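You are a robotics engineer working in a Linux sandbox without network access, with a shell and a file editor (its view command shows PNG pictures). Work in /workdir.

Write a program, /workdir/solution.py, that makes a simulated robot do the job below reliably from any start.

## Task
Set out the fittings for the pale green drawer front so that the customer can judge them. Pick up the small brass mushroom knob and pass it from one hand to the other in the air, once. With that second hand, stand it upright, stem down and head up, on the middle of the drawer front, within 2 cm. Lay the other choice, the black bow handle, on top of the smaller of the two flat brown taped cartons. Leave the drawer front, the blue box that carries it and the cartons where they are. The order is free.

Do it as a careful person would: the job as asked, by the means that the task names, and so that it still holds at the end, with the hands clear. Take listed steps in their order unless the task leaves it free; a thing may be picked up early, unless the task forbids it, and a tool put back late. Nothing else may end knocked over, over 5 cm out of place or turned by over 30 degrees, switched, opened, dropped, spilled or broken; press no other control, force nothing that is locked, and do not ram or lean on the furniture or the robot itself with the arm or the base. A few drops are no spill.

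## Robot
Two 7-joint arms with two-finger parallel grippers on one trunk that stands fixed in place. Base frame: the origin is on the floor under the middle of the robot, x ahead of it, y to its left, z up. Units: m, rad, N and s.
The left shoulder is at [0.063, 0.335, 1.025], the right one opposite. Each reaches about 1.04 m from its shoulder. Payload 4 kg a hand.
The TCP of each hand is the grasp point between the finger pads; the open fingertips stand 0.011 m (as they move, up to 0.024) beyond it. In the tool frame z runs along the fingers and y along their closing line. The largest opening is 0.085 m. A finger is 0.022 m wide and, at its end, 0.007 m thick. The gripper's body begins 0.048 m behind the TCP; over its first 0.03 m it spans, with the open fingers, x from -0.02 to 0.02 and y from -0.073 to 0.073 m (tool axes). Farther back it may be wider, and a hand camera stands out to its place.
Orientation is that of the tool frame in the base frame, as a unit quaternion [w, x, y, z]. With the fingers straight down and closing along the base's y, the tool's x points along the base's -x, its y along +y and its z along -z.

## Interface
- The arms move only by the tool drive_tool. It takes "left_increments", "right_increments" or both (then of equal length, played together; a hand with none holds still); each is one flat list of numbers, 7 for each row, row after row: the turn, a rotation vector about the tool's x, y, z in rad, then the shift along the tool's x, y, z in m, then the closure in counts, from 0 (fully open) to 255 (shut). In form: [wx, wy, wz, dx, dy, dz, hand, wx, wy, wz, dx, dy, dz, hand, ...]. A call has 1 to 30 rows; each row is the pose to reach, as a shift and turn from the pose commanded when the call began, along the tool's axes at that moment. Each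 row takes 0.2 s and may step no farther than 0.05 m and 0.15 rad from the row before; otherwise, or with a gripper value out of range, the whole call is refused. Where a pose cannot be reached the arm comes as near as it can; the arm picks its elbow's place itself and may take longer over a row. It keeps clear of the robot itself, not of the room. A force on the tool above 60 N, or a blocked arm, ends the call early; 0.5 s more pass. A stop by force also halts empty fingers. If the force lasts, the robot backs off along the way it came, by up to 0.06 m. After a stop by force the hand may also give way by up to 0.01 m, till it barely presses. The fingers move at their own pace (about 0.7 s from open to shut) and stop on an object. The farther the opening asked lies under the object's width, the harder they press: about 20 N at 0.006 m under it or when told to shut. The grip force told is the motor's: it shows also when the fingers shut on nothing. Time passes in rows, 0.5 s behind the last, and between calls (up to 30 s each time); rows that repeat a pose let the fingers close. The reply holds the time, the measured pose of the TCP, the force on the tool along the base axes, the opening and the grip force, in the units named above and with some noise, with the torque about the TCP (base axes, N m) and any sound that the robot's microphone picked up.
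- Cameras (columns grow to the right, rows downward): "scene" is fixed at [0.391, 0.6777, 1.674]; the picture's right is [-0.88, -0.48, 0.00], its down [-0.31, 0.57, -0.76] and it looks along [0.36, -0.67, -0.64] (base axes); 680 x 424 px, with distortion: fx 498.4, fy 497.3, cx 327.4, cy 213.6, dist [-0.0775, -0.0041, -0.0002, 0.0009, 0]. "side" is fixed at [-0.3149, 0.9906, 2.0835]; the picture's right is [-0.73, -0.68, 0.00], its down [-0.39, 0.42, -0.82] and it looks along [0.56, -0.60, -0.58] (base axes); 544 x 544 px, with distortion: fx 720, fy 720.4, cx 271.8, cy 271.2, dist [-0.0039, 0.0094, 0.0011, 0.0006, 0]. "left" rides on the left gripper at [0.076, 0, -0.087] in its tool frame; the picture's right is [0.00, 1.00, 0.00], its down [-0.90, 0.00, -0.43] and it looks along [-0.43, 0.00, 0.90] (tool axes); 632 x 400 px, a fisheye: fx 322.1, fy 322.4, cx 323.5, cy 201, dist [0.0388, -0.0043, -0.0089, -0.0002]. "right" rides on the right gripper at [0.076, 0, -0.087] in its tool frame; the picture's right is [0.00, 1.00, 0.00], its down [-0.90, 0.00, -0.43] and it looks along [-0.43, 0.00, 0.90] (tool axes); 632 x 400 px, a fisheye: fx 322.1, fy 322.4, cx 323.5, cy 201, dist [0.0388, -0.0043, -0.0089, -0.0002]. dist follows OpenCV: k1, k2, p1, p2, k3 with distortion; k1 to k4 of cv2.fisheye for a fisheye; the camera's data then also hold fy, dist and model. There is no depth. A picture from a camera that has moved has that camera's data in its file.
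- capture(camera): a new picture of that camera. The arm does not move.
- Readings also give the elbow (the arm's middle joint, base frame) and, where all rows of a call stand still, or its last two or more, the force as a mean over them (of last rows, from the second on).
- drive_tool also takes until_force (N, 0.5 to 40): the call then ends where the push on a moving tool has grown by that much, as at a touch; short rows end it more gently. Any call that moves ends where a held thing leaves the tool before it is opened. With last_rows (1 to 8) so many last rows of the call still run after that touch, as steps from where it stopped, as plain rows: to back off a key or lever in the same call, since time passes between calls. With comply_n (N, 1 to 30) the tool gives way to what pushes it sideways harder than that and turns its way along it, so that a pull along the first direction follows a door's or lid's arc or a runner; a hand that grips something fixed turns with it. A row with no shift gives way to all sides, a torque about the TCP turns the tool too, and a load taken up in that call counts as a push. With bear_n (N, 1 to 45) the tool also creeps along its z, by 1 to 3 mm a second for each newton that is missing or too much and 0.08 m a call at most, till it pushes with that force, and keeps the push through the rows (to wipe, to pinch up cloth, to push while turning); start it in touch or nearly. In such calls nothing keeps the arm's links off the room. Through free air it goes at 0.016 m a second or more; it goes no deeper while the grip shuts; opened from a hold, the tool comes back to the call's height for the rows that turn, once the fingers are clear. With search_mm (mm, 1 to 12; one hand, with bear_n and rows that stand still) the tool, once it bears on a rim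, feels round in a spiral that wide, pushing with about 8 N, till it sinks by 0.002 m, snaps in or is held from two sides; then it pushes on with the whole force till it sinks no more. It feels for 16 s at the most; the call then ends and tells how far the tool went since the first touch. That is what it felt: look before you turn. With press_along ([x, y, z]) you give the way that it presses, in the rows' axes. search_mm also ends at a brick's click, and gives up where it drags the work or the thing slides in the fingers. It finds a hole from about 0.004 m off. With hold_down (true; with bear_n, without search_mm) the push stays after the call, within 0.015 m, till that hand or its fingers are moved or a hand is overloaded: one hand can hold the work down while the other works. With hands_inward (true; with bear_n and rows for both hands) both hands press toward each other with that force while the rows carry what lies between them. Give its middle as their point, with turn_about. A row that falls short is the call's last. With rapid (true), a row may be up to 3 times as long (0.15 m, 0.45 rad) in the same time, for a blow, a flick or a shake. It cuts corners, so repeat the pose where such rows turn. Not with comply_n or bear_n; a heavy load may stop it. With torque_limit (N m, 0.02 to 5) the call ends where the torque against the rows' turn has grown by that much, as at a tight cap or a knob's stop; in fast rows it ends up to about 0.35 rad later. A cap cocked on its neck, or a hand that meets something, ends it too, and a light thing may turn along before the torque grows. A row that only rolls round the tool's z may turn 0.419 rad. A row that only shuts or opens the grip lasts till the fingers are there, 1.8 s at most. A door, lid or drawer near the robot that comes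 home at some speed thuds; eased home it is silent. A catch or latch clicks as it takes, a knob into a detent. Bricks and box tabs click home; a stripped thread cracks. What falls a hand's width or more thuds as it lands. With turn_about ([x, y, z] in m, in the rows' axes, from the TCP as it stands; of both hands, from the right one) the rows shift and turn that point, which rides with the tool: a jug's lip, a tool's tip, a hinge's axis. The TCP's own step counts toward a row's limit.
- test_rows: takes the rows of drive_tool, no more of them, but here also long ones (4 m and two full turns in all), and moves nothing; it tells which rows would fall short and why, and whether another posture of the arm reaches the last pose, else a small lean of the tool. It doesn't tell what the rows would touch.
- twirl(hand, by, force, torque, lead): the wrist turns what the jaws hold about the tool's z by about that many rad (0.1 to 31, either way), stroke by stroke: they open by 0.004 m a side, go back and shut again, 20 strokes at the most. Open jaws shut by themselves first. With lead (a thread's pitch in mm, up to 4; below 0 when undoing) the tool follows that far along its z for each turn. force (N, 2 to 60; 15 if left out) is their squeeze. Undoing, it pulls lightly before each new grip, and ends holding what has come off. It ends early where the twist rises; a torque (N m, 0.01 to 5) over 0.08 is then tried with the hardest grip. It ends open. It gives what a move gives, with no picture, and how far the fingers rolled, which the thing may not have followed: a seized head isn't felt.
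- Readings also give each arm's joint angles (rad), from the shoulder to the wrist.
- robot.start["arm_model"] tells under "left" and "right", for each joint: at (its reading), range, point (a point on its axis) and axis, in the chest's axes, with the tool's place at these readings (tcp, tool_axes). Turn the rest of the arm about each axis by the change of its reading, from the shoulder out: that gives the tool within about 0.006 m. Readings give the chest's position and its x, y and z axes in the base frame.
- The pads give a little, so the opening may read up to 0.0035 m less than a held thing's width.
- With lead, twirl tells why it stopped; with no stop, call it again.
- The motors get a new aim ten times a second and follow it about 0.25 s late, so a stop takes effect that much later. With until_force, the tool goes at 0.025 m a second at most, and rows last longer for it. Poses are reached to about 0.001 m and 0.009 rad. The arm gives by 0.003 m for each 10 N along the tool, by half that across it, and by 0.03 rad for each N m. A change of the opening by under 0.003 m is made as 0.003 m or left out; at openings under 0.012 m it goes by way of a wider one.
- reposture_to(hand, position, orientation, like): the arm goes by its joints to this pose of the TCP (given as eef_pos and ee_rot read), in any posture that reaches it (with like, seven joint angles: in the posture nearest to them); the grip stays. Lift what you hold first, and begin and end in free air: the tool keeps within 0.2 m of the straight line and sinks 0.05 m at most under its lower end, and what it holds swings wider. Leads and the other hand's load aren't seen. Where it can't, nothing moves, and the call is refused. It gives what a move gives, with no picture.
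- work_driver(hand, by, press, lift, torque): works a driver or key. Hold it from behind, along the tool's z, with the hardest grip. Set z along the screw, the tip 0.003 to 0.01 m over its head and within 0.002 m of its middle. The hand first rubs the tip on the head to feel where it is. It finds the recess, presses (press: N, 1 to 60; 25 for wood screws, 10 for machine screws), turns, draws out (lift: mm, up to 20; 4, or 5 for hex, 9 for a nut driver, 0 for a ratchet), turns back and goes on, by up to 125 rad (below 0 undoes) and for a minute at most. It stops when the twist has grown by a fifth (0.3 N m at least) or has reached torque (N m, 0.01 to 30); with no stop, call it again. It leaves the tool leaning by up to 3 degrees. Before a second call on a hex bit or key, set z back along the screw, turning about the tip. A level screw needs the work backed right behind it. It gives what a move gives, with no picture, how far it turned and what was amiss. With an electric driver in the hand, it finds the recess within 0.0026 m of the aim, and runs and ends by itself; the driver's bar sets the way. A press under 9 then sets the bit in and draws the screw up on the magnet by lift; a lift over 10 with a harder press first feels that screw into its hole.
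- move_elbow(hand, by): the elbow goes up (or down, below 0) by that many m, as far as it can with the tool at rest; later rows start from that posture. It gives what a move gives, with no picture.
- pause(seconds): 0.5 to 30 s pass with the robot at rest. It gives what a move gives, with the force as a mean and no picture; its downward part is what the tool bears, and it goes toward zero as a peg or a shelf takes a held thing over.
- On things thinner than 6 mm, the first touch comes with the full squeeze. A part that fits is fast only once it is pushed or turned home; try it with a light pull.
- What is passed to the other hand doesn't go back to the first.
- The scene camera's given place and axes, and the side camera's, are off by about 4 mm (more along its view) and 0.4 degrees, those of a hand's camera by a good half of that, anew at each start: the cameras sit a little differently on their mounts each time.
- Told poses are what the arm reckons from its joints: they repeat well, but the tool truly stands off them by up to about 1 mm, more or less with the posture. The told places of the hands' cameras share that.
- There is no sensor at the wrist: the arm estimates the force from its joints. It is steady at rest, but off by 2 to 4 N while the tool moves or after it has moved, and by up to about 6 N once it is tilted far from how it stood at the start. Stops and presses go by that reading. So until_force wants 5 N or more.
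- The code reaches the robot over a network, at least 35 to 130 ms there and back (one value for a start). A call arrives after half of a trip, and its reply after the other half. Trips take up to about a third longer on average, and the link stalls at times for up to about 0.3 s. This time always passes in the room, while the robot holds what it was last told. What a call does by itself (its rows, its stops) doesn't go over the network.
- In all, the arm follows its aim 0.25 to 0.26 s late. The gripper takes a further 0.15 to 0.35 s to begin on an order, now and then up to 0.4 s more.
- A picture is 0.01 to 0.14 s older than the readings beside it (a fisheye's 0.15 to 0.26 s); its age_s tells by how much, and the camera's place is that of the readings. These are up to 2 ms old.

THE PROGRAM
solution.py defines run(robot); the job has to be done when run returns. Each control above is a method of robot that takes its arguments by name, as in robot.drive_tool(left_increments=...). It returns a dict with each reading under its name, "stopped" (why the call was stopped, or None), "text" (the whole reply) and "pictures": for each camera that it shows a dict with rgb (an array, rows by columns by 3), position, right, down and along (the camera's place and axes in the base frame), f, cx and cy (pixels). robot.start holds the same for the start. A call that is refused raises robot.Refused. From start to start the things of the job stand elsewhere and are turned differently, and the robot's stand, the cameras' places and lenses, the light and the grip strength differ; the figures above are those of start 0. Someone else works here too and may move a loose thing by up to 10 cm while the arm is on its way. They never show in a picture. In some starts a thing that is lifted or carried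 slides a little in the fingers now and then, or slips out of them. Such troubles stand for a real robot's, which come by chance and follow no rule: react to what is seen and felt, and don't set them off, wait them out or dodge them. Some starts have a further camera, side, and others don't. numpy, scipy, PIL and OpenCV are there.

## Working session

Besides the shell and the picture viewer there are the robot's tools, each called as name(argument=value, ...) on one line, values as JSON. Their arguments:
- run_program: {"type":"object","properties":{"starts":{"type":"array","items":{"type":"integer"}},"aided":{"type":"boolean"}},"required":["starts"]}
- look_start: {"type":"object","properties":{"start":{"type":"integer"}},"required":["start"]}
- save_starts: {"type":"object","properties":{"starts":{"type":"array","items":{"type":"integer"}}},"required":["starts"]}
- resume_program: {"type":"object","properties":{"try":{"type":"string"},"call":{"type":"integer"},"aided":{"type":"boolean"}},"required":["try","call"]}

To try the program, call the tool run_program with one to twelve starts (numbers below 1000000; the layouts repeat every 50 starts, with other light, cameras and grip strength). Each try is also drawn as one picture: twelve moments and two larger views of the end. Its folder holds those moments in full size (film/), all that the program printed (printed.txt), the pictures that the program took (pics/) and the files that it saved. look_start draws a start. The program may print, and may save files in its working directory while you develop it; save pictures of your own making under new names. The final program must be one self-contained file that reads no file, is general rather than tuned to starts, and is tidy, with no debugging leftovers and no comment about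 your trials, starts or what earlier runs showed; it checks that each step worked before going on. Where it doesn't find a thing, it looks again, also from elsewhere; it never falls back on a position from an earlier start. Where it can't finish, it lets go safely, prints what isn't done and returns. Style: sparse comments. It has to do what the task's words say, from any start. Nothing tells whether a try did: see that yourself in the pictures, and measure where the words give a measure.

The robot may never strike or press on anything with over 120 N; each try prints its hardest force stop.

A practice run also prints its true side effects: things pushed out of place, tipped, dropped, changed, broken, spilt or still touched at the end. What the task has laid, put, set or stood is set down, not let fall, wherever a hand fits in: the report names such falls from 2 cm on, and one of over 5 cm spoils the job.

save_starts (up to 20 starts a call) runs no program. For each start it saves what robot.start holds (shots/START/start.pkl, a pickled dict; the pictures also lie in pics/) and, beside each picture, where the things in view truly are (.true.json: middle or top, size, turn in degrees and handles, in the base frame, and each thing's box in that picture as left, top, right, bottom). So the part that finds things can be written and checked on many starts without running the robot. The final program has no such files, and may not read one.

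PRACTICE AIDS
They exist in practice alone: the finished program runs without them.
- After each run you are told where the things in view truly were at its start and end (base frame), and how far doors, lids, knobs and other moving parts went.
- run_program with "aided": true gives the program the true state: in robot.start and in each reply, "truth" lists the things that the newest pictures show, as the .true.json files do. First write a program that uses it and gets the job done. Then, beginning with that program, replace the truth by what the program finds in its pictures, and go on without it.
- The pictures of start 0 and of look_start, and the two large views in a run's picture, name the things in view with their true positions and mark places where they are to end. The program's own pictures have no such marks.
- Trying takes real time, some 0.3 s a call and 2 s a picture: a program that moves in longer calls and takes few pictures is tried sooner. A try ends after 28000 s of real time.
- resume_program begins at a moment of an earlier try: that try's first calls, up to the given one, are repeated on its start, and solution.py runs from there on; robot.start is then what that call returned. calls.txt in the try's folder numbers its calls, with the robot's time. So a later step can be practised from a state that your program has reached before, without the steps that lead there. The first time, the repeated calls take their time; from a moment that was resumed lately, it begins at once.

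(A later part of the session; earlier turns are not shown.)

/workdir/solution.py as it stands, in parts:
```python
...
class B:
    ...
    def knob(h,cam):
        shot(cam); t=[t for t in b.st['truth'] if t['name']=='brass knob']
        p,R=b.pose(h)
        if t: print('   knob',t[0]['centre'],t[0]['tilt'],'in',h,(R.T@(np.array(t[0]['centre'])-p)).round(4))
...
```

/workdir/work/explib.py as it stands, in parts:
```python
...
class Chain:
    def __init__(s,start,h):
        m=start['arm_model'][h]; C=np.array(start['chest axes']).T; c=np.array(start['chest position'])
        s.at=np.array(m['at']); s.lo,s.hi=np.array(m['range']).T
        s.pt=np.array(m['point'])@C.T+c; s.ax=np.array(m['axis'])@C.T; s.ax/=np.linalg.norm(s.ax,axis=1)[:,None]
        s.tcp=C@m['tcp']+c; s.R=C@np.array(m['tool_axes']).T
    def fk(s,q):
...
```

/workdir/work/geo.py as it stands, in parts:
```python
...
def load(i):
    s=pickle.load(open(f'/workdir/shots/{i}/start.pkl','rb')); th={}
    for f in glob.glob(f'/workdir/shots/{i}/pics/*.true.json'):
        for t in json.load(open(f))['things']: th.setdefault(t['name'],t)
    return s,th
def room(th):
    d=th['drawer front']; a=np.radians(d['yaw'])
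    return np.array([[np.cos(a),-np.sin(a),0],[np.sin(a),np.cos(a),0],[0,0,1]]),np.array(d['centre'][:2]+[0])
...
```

```bash
cd /workdir; mkdir -p src; cat > src/a_geometry.py <<'E'
"""Lays the bow handle on the small carton, passes the brass knob from hand to
hand and stands it on the middle of the drawer front.

The knob is too small for two slanted grips at once. So the first hand takes it
along its axis (if that is out of reach, after standing it on a nearer spot) and
the second hand takes the head crosswise, from the side.
"""
from collections import namedtuple
from functools import lru_cache

import cv2
import numpy as np
from scipy.ndimage import map_coordinates
from scipy.optimize import least_squares
from scipy.spatial.transform import Rotation

HANDS = ("left", "right")
X, Y, UP = np.eye(3)

# Sizes of the things and heights of their tops, in m.
FRONT_SIZE, FRONT_TOP = (0.300, 0.140), 1.067
SMALL_SIZE, SMALL_TOP = (0.262, 0.580), 0.975
LARGE_SIZE, LARGE_TOP = (0.340, 0.650), 0.920
COUNTER_TOP = 0.870
BAR_LENGTH, BAR_WIDTH, BAR_HEIGHT, POST_LENGTH = 0.150, 0.009, 0.012, 0.023
# The knob's outline as (radius, height), from the middle of the head's rim.
KNOB_HEAD = np.array([(0.0125, 0.006), (0.0155, 0.002), (0.0155, -0.002), (0.005, -0.007)])
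KNOB_STEM = np.array([(0.005, -0.007), (0.005, -0.015)])
KNOB_FOOT = np.array([(0.005, -0.015), (0.008, -0.019), (0.008, -0.020)])
KNOB_WIDTH = 0.031
LYING_SLOPE = np.radians(22.5)

WRIST_BACK = 0.3095
MAX_REACH = 0.731
CAMERA_AT = np.array([0.076, 0.0, -0.087])

Pose = namedtuple("Pose", "p R")
Knob = namedtuple("Knob", "head axis")
Handle = namedtuple("Handle", "bar along posts")


class Setback(Exception):
    """A step did not work; it may be tried again."""


def unit(v):
    return v / np.linalg.norm(v, axis=-1, keepdims=True)


def turn(axis, angle):
    x, y, z = axis
    k = np.array([[0, -z, y], [z, 0, -x], [-y, x, 0]])
    return np.eye(3) + np.sin(angle) * k + (1 - np.cos(angle)) * k @ k


def turn_between(a, b):
    """The least rotation that takes direction a to direction b."""
    normal = np.cross(a, b)
    if np.linalg.norm(normal) < 1e-9:
        return np.eye(3) if a @ b > 0 else turn(Y, np.pi)
    return turn(unit(normal), np.arctan2(np.linalg.norm(normal), a @ b))


def rotvec(R):
    return Rotation.from_matrix(R).as_rotvec()


def heading(v):
    return np.arctan2(v[1], v[0])


def level(angle):
    return np.array([np.cos(angle), np.sin(angle), 0.0])


def degrees(*angles):
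    return np.radians(angles)


def aim(azimuth, dip, roll=0.0):
    """Tool axes with the fingers along a compass angle and dip, camera on top."""
    z = level(azimuth) * np.cos(dip) - UP * np.sin(dip)
    y = level(azimuth - np.pi / 2)
    return np.stack([np.cross(y, z), y, z], 1) @ turn(UP, roll)


def pose_at(point, R, in_tool):
    """The pose that brings a point of the tool frame to a point in the room."""
    return Pose(point - R @ in_tool, R)


def shifted(pose, by):
    return Pose(pose.p + by, pose.R)


def backed(pose, by):
    return shifted(pose, -by * pose.R[:, 2])


def between(a, b, step, angle_step):
    """Poses on the straight way from a to b, without a."""
    w = rotvec(a.R.T @ b.R)
    n = max(1, int(np.ceil(max(np.linalg.norm(b.p - a.p) / step, np.linalg.norm(w) / angle_step))))
    turns = Rotation.from_rotvec(np.outer(np.arange(1, n + 1) / n, w)).as_matrix()
    return [Pose(a.p + (b.p - a.p) * (k + 1) / n, a.R @ turns[k]) for k in range(n)]


def box_points(x, y, z, spacing):
    axes = [np.linspace(a, b, max(2, int(np.ceil(abs(b - a) / spacing)) + 1)) for a, b in (x, y, z)]
    grid = np.stack(np.meshgrid(*axes), -1).reshape(-1, 3)
    return grid[np.any((grid == grid.min(0)) | (grid == grid.max(0)), 1)]


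def ring_points(outline, n=24):
    a = np.arange(n) * 2 * np.pi / n
    return np.array([(r * np.cos(t), r * np.sin(t), z) for r, z in outline for t in a])


def fingertip(width):
    return np.sqrt(0.0575 ** 2 - (width / 2 - 0.0057) ** 2) - 0.034


def link_points(a, b, half_x):
    """A finger link between two joints given as (y, z)."""
    side = unit(np.array([b[1] - a[1], a[0] - b[0]])) * 0.006
    end = unit(np.subtract(b, a)) * 0.005
    line = np.linspace(a, b, 2 + int(np.linalg.norm(np.subtract(b, a)) / 0.008))
    rim = np.vstack([line + side, line - side, a - end, b + end])
    return np.array([(x, *yz) for x in (-half_x, 0, half_x) for yz in rim])


@lru_cache(None)
def hand_points(width):
    """Points on the finger pads and on the rest of the hand, in the tool frame."""
    half, tip = width / 2, fingertip(width)
    joint = np.array([half + 0.0075, tip - 0.0445])
    outer, pivot = joint + (0.018, -0.0065), np.array([0.0132, -0.0785])
    swing = heading(joint - pivot) - 1.0
    crank = np.array([0.0306, -0.0845]) + 0.0318 * level(swing)[:2]
    pads = np.vstack([box_points((-0.011, 0.011), (half, half + 0.007), (tip - 0.037, tip), 0.008),
                      box_points((-0.007, 0.007), (half + 0.008, half + 0.013), (tip - 0.037, tip - 0.007), 0.01)])
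    links = np.vstack([link_points(joint, outer, 0.014), link_points(outer, crank, 0.014),
                       link_points(pivot, (joint + pivot) / 2, 0.0195), link_points((joint + pivot) / 2, joint, 0.016)])
    body = [box_points((-0.02, 0.02), (-0.04, 0.04), (-0.1, -0.07), 0.02),
            box_points((-0.014, 0.014), (-0.015, 0.015), (-0.07, -0.052), 0.015),
            box_points((-0.055, -0.035), (-0.018, 0.018), (-0.124, -0.086), 0.01),
            box_points((0.06, 0.099), (-0.018, 0.018), (-0.123, -0.086), 0.02),
            box_points((0.04, 0.081), (-0.047, 0.047), (-0.186, -0.134), 0.026),
            ring_points([(0.039, z) for z in np.arange(-0.26, -0.099, 0.02)], 12),
            ring_points([(0.05, z) for z in (-0.28, -0.31, -0.34)], 10)]
    mirror = (1, -1, 1)
    return np.vstack([pads, pads * mirror]), np.vstack([links, links * mirror] + body)


def knob_points(knob, outline=np.vstack([KNOB_HEAD, KNOB_FOOT]), n=12):
    return knob.head + ring_points(outline, n) @ turn_between(UP, knob.axis).T


def rest_height(axis):
    """How high the middle of the head's rim is when the knob touches a level top."""
    return -knob_points(Knob(np.zeros(3), axis), n=36)[:, 2].min()


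class Slab:
    """A level box, given by the middle of its top."""

    def __init__(self, top, yaw, size, height, rounding=0.0):
        self.top, self.yaw, self.size, self.height = np.array(top, float), yaw, np.array(size), height
        self.R, self.rounding = turn(UP, yaw), rounding

    def at(self, u, v, z=None):
        p = self.top + self.R @ (u, v, 0.0)
        return p if z is None else np.array([p[0], p[1], z])

    def local(self, points):
        return (points - self.top) @ self.R

    def inset(self, points):
        """How far inside the outline the points are, seen from above."""
        return (self.size / 2 - abs(self.local(points)[..., :2])).min(-1)

    def distance(self, points):
        half = np.r_[self.size, self.height] / 2
        d = abs(self.local(points) + UP * half[2]) - half + self.rounding
        return np.linalg.norm(np.maximum(d, 0), axis=-1) + np.minimum(d.max(-1), 0) - self.rounding


class Room:
    """The kitchen unit, placed by the drawer front: u runs to the wall, v to the left."""

    def __init__(self, middle, yaw):
        self.set_front(middle, yaw)
        at = self.front.at
        self.small = Slab(at(0.038, 0.017, SMALL_TOP), yaw, SMALL_SIZE, 0.055)
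        self.large = Slab(at(0.004, 0.046, LARGE_TOP), yaw, LARGE_SIZE, 0.05)
        self.counter = Slab(at(-0.1, -0.575, COUNTER_TOP), yaw, (0.6, 0.71), 0.87)
        self.fixed = [Slab(at(-0.11, 0.5, COUNTER_TOP), yaw, (0.62, 1.5), 0.87),
                      Slab(at(0.44, 0, 2.5), yaw, (0.5, 4), 2.5),
                      Slab(at(0, -1.2, 2.5), yaw, (4, 0.5), 2.5),
                      Slab(at(0.02, 0.4, 2.5), yaw, (0.4, 1.9), 1.0),
                      Slab(at(0.09, -0.8, 1.3), yaw, (0.23, 0.33), 0.06)]
        self.loose = []

    def set_front(self, middle, yaw):
        self.front = Slab((*middle[:2], FRONT_TOP), yaw, FRONT_SIZE, 0.018)
        self.box = Slab(self.front.at(0.02, 0, 1.049), yaw, (0.138, 0.21), 0.1, rounding=0.018)

    def tops(self):
        return [self.front, self.small, self.large, self.counter]

    def solids(self):
        return self.tops() + [self.box] + self.fixed + self.loose

    def distance(self, points):
        """The least distance of a set of points from the room."""
        middle = points.mean(0)
        radius = np.linalg.norm(points - middle, axis=1).max()
        near = [s for s in self.solids() if s.distance(middle) < radius + 0.06]
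        return min([s.distance(points).min() for s in near] + [0.06])

    def gap(self, pose, width, load=None):
        """Clearance of a hand; the pads and what they hold may come closer than the rest."""
        pads, rest = hand_points(width)
        if load is not None:
            pads = np.vstack([pads, load])
        return min(self.distance(pose.p + pads @ pose.R.T) + 0.005, self.distance(pose.p + rest @ pose.R.T))

    def free_radius(self, top, points):
        """How far points on a top are from its edges and from what stands on or over it."""
        others = [s for s in self.tops() + [self.box] + self.loose if s.top[2] > top.top[2] + 1e-3]
        flat = [np.linalg.norm(np.maximum(abs(s.local(points)[..., :2]) - s.size / 2, 0), axis=-1) for s in others]
        return np.min([top.inset(points)] + flat, 0)

    def spots(self, top, spacing=0.02):
        us, vs = (np.arange(-s / 2 + 0.01, s / 2, spacing) for s in top.size)
        points = np.array([top.at(u, v) for u in us for v in vs])
        return points, self.free_radius(top, points)


class Chain:
    """Kinematics of one arm."""

    EASY = np.array([0, 0.4, 0, 1.4, 0, 0.8, 0])

    def __init__(self, start, hand):
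        model = start["arm_model"][hand]
        chest, axes = np.array(start["chest position"]), np.array(start["chest axes"])
        self.zero = np.array(model["at"])
        self.low, self.high = np.array(model["range"]).T
        self.points = chest + np.array(model["point"]) @ axes
        self.axes = unit(np.array(model["axis"]) @ axes)
        self.tool = Pose(chest + np.array(model["tcp"]) @ axes, (np.array(model["tool_axes"]) @ axes).T)
        self.shoulder = self.points[1]

    def forward(self, q):
        R, t, points, axes = np.eye(3), np.zeros(3), [], []
        for point, axis, angle in zip(self.points, self.axes, q - self.zero):
            points.append(R @ point + t)
            axes.append(R @ axis)
            S = turn(axis, angle)
            t, R = t + R @ (point - S @ point), R @ S
        return Pose(R @ self.tool.p + t, R @ self.tool.R), np.array(points), np.array(axes)

    def track(self, q, goal, rounds, elbow_up=False):
        """The least joint motion towards a pose, as the arm itself makes it, and what is left."""
        for _ in range(rounds + 1):
            pose, points, axes = self.forward(q)
            error = np.r_[goal.p - pose.p, 0.3 * rotvec(goal.R @ pose.R.T)]
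            if np.linalg.norm(error) < 3e-4 and not elbow_up:
                break
            J = np.vstack([np.cross(axes, pose.p - points).T, 0.3 * axes.T])
            inverse = J.T @ np.linalg.inv(J @ J.T + 1e-4 * np.eye(6))
            step = inverse @ error
            if elbow_up:
                pull = -q * (0, 0, 0.3, 0, 0.06, 0, 0.03)
                step += pull - inverse @ (J @ pull)
            q = np.clip(q + step / max(1, abs(step).max() / 0.3), self.low + 0.03, self.high - 0.03)
        return q, np.linalg.norm(error)

    def posture(self, goal):
        """An elbow-up posture for a pose, or None."""
        seed = self.EASY.copy()
        seed[0] = heading(self.wrist(goal) - self.shoulder) * np.sign(self.axes[0, 2])
        q, error = self.track(self.track(seed, goal, 25, elbow_up=True)[0], goal, 30)
        return q if error < 1e-3 else None

    def wrist(self, pose):
        return pose.p - WRIST_BACK * pose.R[:, 2]

    def stretch(self, pose):
        return np.linalg.norm(self.wrist(pose) - self.shoulder)

    def reaches(self, pose):
        return 0.3 < self.stretch(pose) < MAX_REACH

    def strain(self, pose):
        """A cost for an arm that is nearly straight or tightly folded."""
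        s = self.stretch(pose)
        return max(0, s - 0.7) / 0.03 + max(0, 0.42 - s) / 0.06

    def bearing(self, point):
        return heading(point - self.shoulder)

    def links(self, q):
        """Points on the middle line of the upper arm and the forearm."""
        points = self.forward(q)[1]
        return np.vstack([np.linspace(points[2], points[3], 4), np.linspace(points[3], points[5], 7)])
E
cat > src/c_plans.py <<'E'


# Planning

KNOB_JAWS, HANDLE_JAWS, PASS_JAWS = 0.046, 0.040, 0.050
AXIAL_HOLD = np.array([0.0, 0.0, 0.017])
PASS_HOLD, PASS_DIP = np.array([0.002, 0.0, 0.015]), np.radians(14)
GOOD_GAP, LEAST_GAP = 0.010, 0.002


def best_plan(chain, options, penalty):
    """The cheapest of (cost, pose, ...) options once a costly penalty (None: no good) is added."""
    best, best_cost = None, np.inf
    for option in sorted(options, key=lambda o: o[0]):
        if option[0] >= best_cost - 0.05:
            break
        extra = penalty(*option[1:])
        if extra is not None and option[0] + extra < best_cost and chain.posture(option[1]) is not None:
            best, best_cost = option, option[0] + extra
    return best and (best_cost, *best[1:])


def approach_penalty(room, pose, widths, least=LEAST_GAP, backs=(0.02, 0.045, 0.08)):
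    """A cost for the tightest place on the way along the fingers to a pose."""
    gap = np.inf
    for back, width in [(0, w) for w in widths] + [(b, max(widths)) for b in backs]:
        gap = min(gap, room.gap(backed(pose, back), width))
        if gap < least:
            return None
    return 8 * (max(0, GOOD_GAP - gap) / GOOD_GAP) ** 2


def pad_hold(R, height, width, hold, clear=0.003):
    """Where between the pads to hold a thing at this height, so that they clear the top below."""
    tip = fingertip(width)
    corners = np.array([(x, y, tip) for x in (-0.011, 0.011) for y in (-width / 2 - 0.007, width / 2 + 0.007)])
    lack = clear - height - ((corners - hold) @ R[2]).min()
    if lack > 0:
        down = -R[2] * (1, 0, 1)
        hold = hold + down * lack / (down @ down)
    return hold if abs(hold[0]) < 0.008 and hold[2] < tip - 0.002 else None


def hold_angle(axis):
    """The knob's axis in the tool: 0 with the head to the camera, 90 degrees with it to the palm."""
    return np.arctan2(-axis[2], axis[0])


def held_axis(angle):
    return np.array([np.cos(angle), 0, -np.sin(angle)])


def knob_grips(chain, knob, dips=np.radians(np.r_[20:70:5, 70:91:10])):
    """Grips across the rim of the knob's head as (cost, pose, hold angle)."""
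    bearing = chain.bearing(knob.head)
    if abs(knob.axis[2]) > 0.7:
        turns = [(bearing + a, dip, roll) for a in np.radians(np.arange(-90, 91, 7.5)) for dip in dips
                 for roll in (degrees(0, -12, 12, -24, 24) if dip < 1 else [0])]
    else:
        turns = [(heading(knob.axis) + a, dip, 0) for a in (0, np.pi) for dip in np.radians(np.arange(25, 121, 5))]
    height = rest_height(knob.axis)
    for azimuth, dip, roll in turns:
        R = aim(azimuth, dip, roll)
        hold = pad_hold(R, height, KNOB_WIDTH, AXIAL_HOLD - UP * 0.004 * abs(np.cos(dip)))
        if hold is not None and chain.reaches(pose := pose_at(knob.head, R, hold)):
            cost = chain.strain(pose) + 5 * abs(roll) + 0.5 * (1 - np.cos(azimuth - bearing))
            yield cost, pose, hold_angle(R.T @ knob.axis)


def plan_knob_pick(room, chain, knob, wanted, least=LEAST_GAP):
    """The best grip; wanted(angle) is the cost of a hold angle."""
    options = [(cost + wanted(angle), pose, angle) for cost, pose, angle in knob_grips(chain, knob)]
    return best_plan(chain, options, lambda pose, _: approach_penalty(room, pose, (KNOB_WIDTH, KNOB_JAWS), least))


def want_axial(angle):
    off = abs(angle - np.pi / 2)
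    return 0 if off < 0.03 else 6 + 2 * abs(angle - np.radians(50))


def plan_standing(room, chain, held, spot, leans=(0,), shorts=(0,)):
    """The pose that stands a held knob on a spot; if need be leaning a little, or short of the spot."""
    bearing, options = chain.bearing(spot), []
    upright = aim(0, hold_angle(held.axis))
    for lean in leans:
        for azimuth in bearing + np.radians(np.arange(-100, 101, 4)):
            R = turn(UP, azimuth) @ turn(Y, lean) @ upright
            head = spot + UP * rest_height(R @ held.axis) if lean else spot + UP * 0.02
            for short in shorts:
                pose = pose_at(head - short * level(bearing), R, held.head)
                if chain.reaches(shifted(pose, 0.008 * UP)):
                    cost = chain.strain(pose) + 20 * abs(lean) + 250 * short + 2 * (1 - np.cos(azimuth - bearing))
                    options.append((cost, pose))
    return best_plan(chain, options, lambda pose: approach_penalty(room, pose, (KNOB_WIDTH, KNOB_JAWS), backs=(0.02, 0.05)))


def plan_on_front(room, chain, held):
    return plan_standing(room, chain, held, room.front.top, degrees(0, 4, 8, 11), (0, 0.004, 0.008, 0.011))


def plan_regrip_spot(room, chain, held, near):
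    """A pose that stands the knob where the same hand can take it from straight above."""
    spots = []
    for top in (room.small, room.large, room.counter):
        for point, free in zip(*room.spots(top, 0.0125 if top is room.large else 0.02)):
            above = pose_at(point + 0.045 * UP, aim(0, np.pi / 2), AXIAL_HOLD)
            if free > 0.024 and chain.reaches(above):
                cost = 3 * np.linalg.norm(point - near) + 0.05 / min(free, 0.06) + 0.3 * chain.strain(above)
                spots.append((cost, point))
    for _, point in sorted(spots, key=lambda s: s[0])[:60]:
        grips = [(cost, pose) for cost, pose, _ in knob_grips(chain, Knob(point + 0.02 * UP, UP), [np.pi / 2])]
        if best_plan(chain, grips, lambda pose: approach_penalty(room, pose, (KNOB_JAWS,), 0.007)):
            plan = plan_standing(room, chain, held, point)
            if plan:
                return plan[1]
    return None


def taker_pose(giver, held, side):
    """The crosswise grip on a knob that the giver holds along its axis."""
    R = giver.R @ aim(side * np.pi / 2, np.pi / 2).T @ aim(0, PASS_DIP)
    return pose_at(giver.p + giver.R @ held.head, R, PASS_HOLD)


def plan_pass(room, giver, taker):
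    """The giver's pose for the pass, low over the drawer front, and the side that the taker comes from."""
    options, held = [], Knob(AXIAL_HOLD, -UP)
    for u, rise in [(u, rise) for u in (-0.02, -0.06, -0.1) for rise in (0.06, 0.075, 0.09, 0.12)]:
        head = room.front.at(u, 0, FRONT_TOP + rise)
        for swing in np.radians(np.arange(-40, 41, 10)):
            for dip in degrees(-5, 0, 5, 10, 15, 20):
                for roll in np.radians(np.arange(-60, 61, 10)):
                    R = aim(taker.bearing(head) + swing, dip, roll)
                    second = pose_at(head, R, PASS_HOLD)
                    if not taker.reaches(second):
                        continue
                    for side in (-1, 1):
                        first = pose_at(head, R @ aim(0, PASS_DIP).T @ aim(side * np.pi / 2, np.pi / 2), AXIAL_HOLD)
                        if first.R[2, 0] > 0 and giver.reaches(first) and giver.reaches(backed(first, 0.05)):
                            cost = 30 * rise - 10 * u + abs(roll) + abs(swing) + giver.strain(first) + taker.strain(second)
                            options.append((cost, first, side))

    def penalty(first, side):
        second = taker_pose(first, held, side)
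        if min(room.gap(second, PASS_JAWS), room.gap(backed(second, 0.07), PASS_JAWS), room.gap(first, PASS_JAWS)) < 0.02:
            return None
        return None if taker.posture(second) is None else 0

    plan = best_plan(giver, options, penalty)
    return plan and plan[1:]


def handle_frame(handle):
    return np.stack([handle.along, handle.posts, np.cross(handle.along, handle.posts)], 1)


def handle_points(handle):
    shape = box_points((-BAR_LENGTH / 2, BAR_LENGTH / 2), (-BAR_WIDTH / 2, BAR_WIDTH / 2 + POST_LENGTH),
                       (-BAR_HEIGHT / 2, BAR_HEIGHT / 2), 0.03)
    return handle.bar + shape @ handle_frame(handle).T


def handle_in_tool(handle, pose):
    return Handle(pose.R.T @ (handle.bar - pose.p), pose.R.T @ handle.along, pose.R.T @ handle.posts)


def handle_grips(chain, handle):
    """Grips across the middle of the bar as (cost, pose, dip)."""
    for azimuth in heading(handle.along) + np.array([0, np.pi]):
        for dip in np.radians(np.arange(30, 111, 5)):
            for lean in degrees(0, -7, 7, -14, 14, -21, 21):
                R = turn(level(azimuth), lean) @ aim(azimuth, dip)
                hold = pad_hold(R, BAR_HEIGHT / 2, BAR_WIDTH, np.array([0, 0, 0.017]), clear=0.002)
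                if hold is not None and chain.reaches(shifted(pose := pose_at(handle.bar, R, hold), 0.01 * UP)):
                    yield chain.strain(pose) + 25 * abs(lean) - np.cos(azimuth - chain.bearing(handle.bar)), pose, dip


def plan_laying(room, chain, held, top, spots, spread=90):
    """The pose that lays a held handle flat, well inside the free part of a top."""
    up = handle_frame(held)[:, 2]
    flat = turn_between(up * np.sign(up @ (1, 0, -1)), UP)
    flat = turn(UP, -heading(flat @ held.along * np.sign((flat @ held.along) @ flat @ (1, 0, 1)))) @ flat
    outline, options = handle_points(held), []
    for spot in spots:
        for swing in np.radians(np.arange(-spread, spread + 1, 10)):
            pose = pose_at(spot + UP * BAR_HEIGHT / 2, turn(UP, chain.bearing(spot) + swing) @ flat, held.bar)
            if chain.reaches(shifted(pose, 0.02 * UP)):
                free = room.free_radius(top, pose.p + outline @ pose.R.T).min()
                if free > 0.012:
                    options.append((chain.strain(pose) + 0.08 / min(free, 0.05) + abs(swing), pose))
    return best_plan(chain, options, lambda pose: approach_penalty(room, shifted(pose, 0.002 * UP), (BAR_WIDTH, HANDLE_JAWS)))


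def free_spots(room, top, least, spacing):
    points, free = room.spots(top, spacing)
    return points[free > least]


def plan_handle_pick(room, chain, handle):
    """The best grip on the handle; one that can also lay it on the carton is preferred."""
    spots, laying = free_spots(room, room.small, 0.04, 0.025), {}

    def penalty(pose, dip):
        tight = approach_penalty(room, pose, (BAR_WIDTH, HANDLE_JAWS))
        if tight is None:
            return None
        if dip not in laying:
            square = pose_at(handle.bar, aim(heading(handle.along), dip), np.array([0, 0, 0.02]))
            plan = plan_laying(room, chain, handle_in_tool(handle, square), room.small, spots, 50)
            laying[dip] = min(plan[0], 9) if plan else 9
        return tight + laying[dip]

    return best_plan(chain, list(handle_grips(chain, handle)), penalty)
E
cat > work/offline.py <<'E'
import sys,time; sys.path.insert(0,'/workdir/work')
from geo import load
exec(open('/workdir/src/a_geometry.py').read()+open('/workdir/src/c_plans.py').read())
np.set_printoptions(linewidth=200,suppress=True,precision=3)
def desc(room,ch,pose,w):
    z=pose.R[:,2]; return 'az%4d dip%3d roll%3d st%.3f gap%4.1f'%(np.degrees(heading(-pose.R[:,1])-np.pi/2+np.pi)%360-180,np.degrees(np.arcsin(-z[2])),np.degrees(np.arcsin(pose.R[2,1])),ch.stretch(pose),1e3*room.gap(pose,w))
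for i in eval(sys.argv[1]):
    s,th=load(i); D=th['drawer front']; room=Room(D['centre'],np.radians(D['yaw'])); ch={h:Chain(s,h) for h in HANDS}
    K=Knob(np.array(th['brass knob']['centre'])+.007*UP,UP); t0=time.time()
    g,t=('right','left') if i==29 else ('left','right')
    pk=plan_knob_pick(room,ch[g],K,want_axial,-.01); t1=time.time()
    if not pk: print(i,'NO PICK'); continue
    held=Knob(pk[1].R.T@(K.head-pk[1].p),held_axis(pk[2]))
    rg=plan_regrip_spot(room,ch[g],held,K.head); t2=time.time()
    ps=plan_pass(room,ch[g],ch[t]); t3=time.time()
    pl=plan_on_front(room,ch[t],Knob(PASS_HOLD,held_axis(PASS_DIP))); t4=time.time()
    print(i,'K',room.front.local(K.head)[:2],desc(room,ch[g],pk[1],KNOB_JAWS),'| rg',rg and room.front.local(rg.p+rg.R@held.head)[:2],'| pass',ps and (room.front.local(ps[0].p+ps[0].R@AXIAL_HOLD)[[0,2]]),'| place',pl and desc(room,ch[t],pl[1],KNOB_JAWS),pl and '%.0f'%(1e3*np.linalg.norm(room.front.local(pl[1].p+pl[1].R@PASS_HOLD)[:2])),'t',np.diff([t0,t1,t2,t3,t4]).round(0))
E
time python3 work/offline.py "[0,1,3,4,6,8,23,24,29,34,39,45]"
```

```text
0 K [0.105 0.151] az -28 dip 35 roll  0 st0.698 gap11.4 | rg [-0.131  0.206] | pass [-0.02  0.06] | place az  55 dip 14 roll  0 st0.661 gap 9.5 0 t [0. 0. 2. 0.]
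1 K [0.038 0.189] az  10 dip 50 roll  0 st0.596 gap13.0 | rg [-0.131  0.194] | pass [-0.02  0.06] | place az  57 dip 14 roll  0 st0.654 gap10.7 0 t [0. 0. 2. 0.]
3 K [0.072 0.15 ] az -33 dip 50 roll  0 st0.694 gap 9.9 | rg [-0.131  0.156] | pass [-0.02  0.06] | place az  55 dip 14 roll  0 st0.629 gap10.0 0 t [0. 0. 2. 0.]
4 K [0.032 0.186] az   2 dip 50 roll  0 st0.674 gap13.0 | rg [-0.31 -0.28] | pass [-0.02  0.06] | place az  56 dip 14 roll  0 st0.695 gap10.7 0 t [0. 0. 1. 0.]
6 K [0.138 0.122] az -49 dip 25 roll  0 st0.715 gap 6.2 | rg [-0.131  0.156] | pass [-0.02  0.06] | place az  57 dip 14 roll  0 st0.613 gap10.7 0 t [0. 0. 2. 0.]
8 K [-0.017  0.138] az -50 dip 50 roll  0 st0.654 gap 9.2 | rg [-0.131  0.156] | pass [-0.02  0.06] | place az  55 dip 14 roll  0 st0.629 gap10.0 0 t [0. 0. 2. 0.]
23 K [-0.044  0.18 ] az  13 dip 50 roll  0 st0.575 gap13.0 | rg [-0.131  0.156] | pass [-0.02  0.06] | place az  57 dip 14 roll  0 st0.723 gap10.7 0 t [0. 0. 1. 0.]
24 K [0.15  0.083] az -21 dip 35 roll 19 st0.715 gap-7.8 | rg [-0.131  0.156] | pass [-0.02  0.06] | place az  57 dip 14 roll  0 st0.618 gap10.7 0 t [0. 0. 2. 0.]
29 K [0.139 0.272] az  -3 dip 39 roll  0 st0.683 gap12.1 | rg [ 0.057 -0.163] | pass [-0.02  0.06] | place None None t [0. 0. 1. 0.]
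34 K [-0.063  0.234] az   2 dip 50 roll  0 st0.585 gap13.0 | rg [-0.33 -0.28] | pass [-0.02  0.06] | place az  57 dip 14 roll  0 st0.684 gap10.7 0 t [0. 0. 2. 0.]
39 K [0.146 0.135] az -35 dip 25 roll  0 st0.703 gap 8.9 | rg [-0.131  0.144] | pass [-0.02  0.06] | place az  56 dip 14 roll  0 st0.671 gap10.7 0 t [0. 0. 1. 0.]
45 K [0.061 0.154] az -33 dip 50 roll  0 st0.684 gap13.0 | rg [-0.131  0.156] | pass [-0.02  0.06] | place az  55 dip 14 roll  0 st0.629 gap10.0 0 t [0. 0. 1. 0.]
real	0m23.053s
user	0m22.999s
sys	0m0.132s
```

```bash
cd /workdir && ls -la . src work runs | head -100
```

```text
.:
total 44
drwxr-xr-x  8 agent agent 4096 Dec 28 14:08 .
drwxr-xr-x 22 root  root  4096 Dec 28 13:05 ..
drwxr-xr-x  2 agent agent 4096 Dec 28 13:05 pics
drwxr-xr-x  7 agent agent 4096 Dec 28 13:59 runs
drwxr-xr-x 52 agent agent 4096 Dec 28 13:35 shots
-rw-r--r--  1 agent agent 6029 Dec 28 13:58 solution.py
drwxr-xr-x  2 agent agent 4096 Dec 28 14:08 src
drwxr-xr-x  3 agent agent 4096 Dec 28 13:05 start0
drwxr-xr-x  2 agent agent 4096 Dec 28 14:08 work

runs:
total 28
drwxr-xr-x 7 agent agent 4096 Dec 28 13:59 .
drwxr-xr-x 8 agent agent 4096 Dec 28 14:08 ..
drwxr-xr-x 4 agent agent 4096 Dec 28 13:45 004_start3
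drwxr-xr-x 4 agent agent 4096 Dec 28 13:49 005_start3
drwxr-xr-x 4 agent agent 4096 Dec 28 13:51 006_start12
drwxr-xr-x 4 agent agent 4096 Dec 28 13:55 007_start12
drwxr-xr-x 4 agent agent 4096 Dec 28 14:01 008_start3

src:
total 36
drwxr-xr-x 2 agent agent  4096 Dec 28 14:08 .
drwxr-xr-x 8 agent agent  4096 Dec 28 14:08 ..
-rw-r--r-- 1 agent agent 12563 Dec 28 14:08 a_geometry.py
-rw-r--r-- 1 agent agent 10342 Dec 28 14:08 c_plans.py

work:
total 3820
drwxr-xr-x 2 agent agent    4096 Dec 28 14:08 .
drwxr-xr-x 8 agent agent    4096 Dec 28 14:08 ..
-rw-r--r-- 1 agent agent    2415 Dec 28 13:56 clear.py
-rw-r--r-- 1 agent agent     310 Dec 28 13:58 clear2.py
-rw-r--r-- 1 agent agent     931 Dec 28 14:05 ctl.py
-rw-r--r-- 1 agent agent    3469 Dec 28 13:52 explib.py
-rw-r--r-- 1 agent agent    2577 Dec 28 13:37 geo.py
-rw-r--r-- 1 agent agent     471 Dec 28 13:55 hand.py
-rw-r--r-- 1 agent agent    1073 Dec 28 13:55 hand2.py
-rw-r--r-- 1 agent agent     714 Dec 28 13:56 hand3.py
-rw-r--r-- 1 agent agent 1238099 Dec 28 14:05 m1.png
-rw-r--r-- 1 agent agent 2594497 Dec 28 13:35 m2.png
-rw-r--r-- 1 agent agent     773 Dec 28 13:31 mont.py
-rw-r--r-- 1 agent agent    1499 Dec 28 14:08 offline.py
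-rw-r--r-- 1 agent agent     987 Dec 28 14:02 pad.py
-rw-r--r-- 1 agent agent    2745 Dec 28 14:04 padfit.py
-rw-r--r-- 1 agent agent     644 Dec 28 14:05 padview.py
-rw-r--r-- 1 agent agent     656 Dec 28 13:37 roomov.py
-rw-r--r-- 1 agent agent     531 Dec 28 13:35 summ.py
-rw-r--r-- 1 agent agent    1188 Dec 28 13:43 tri.py
```

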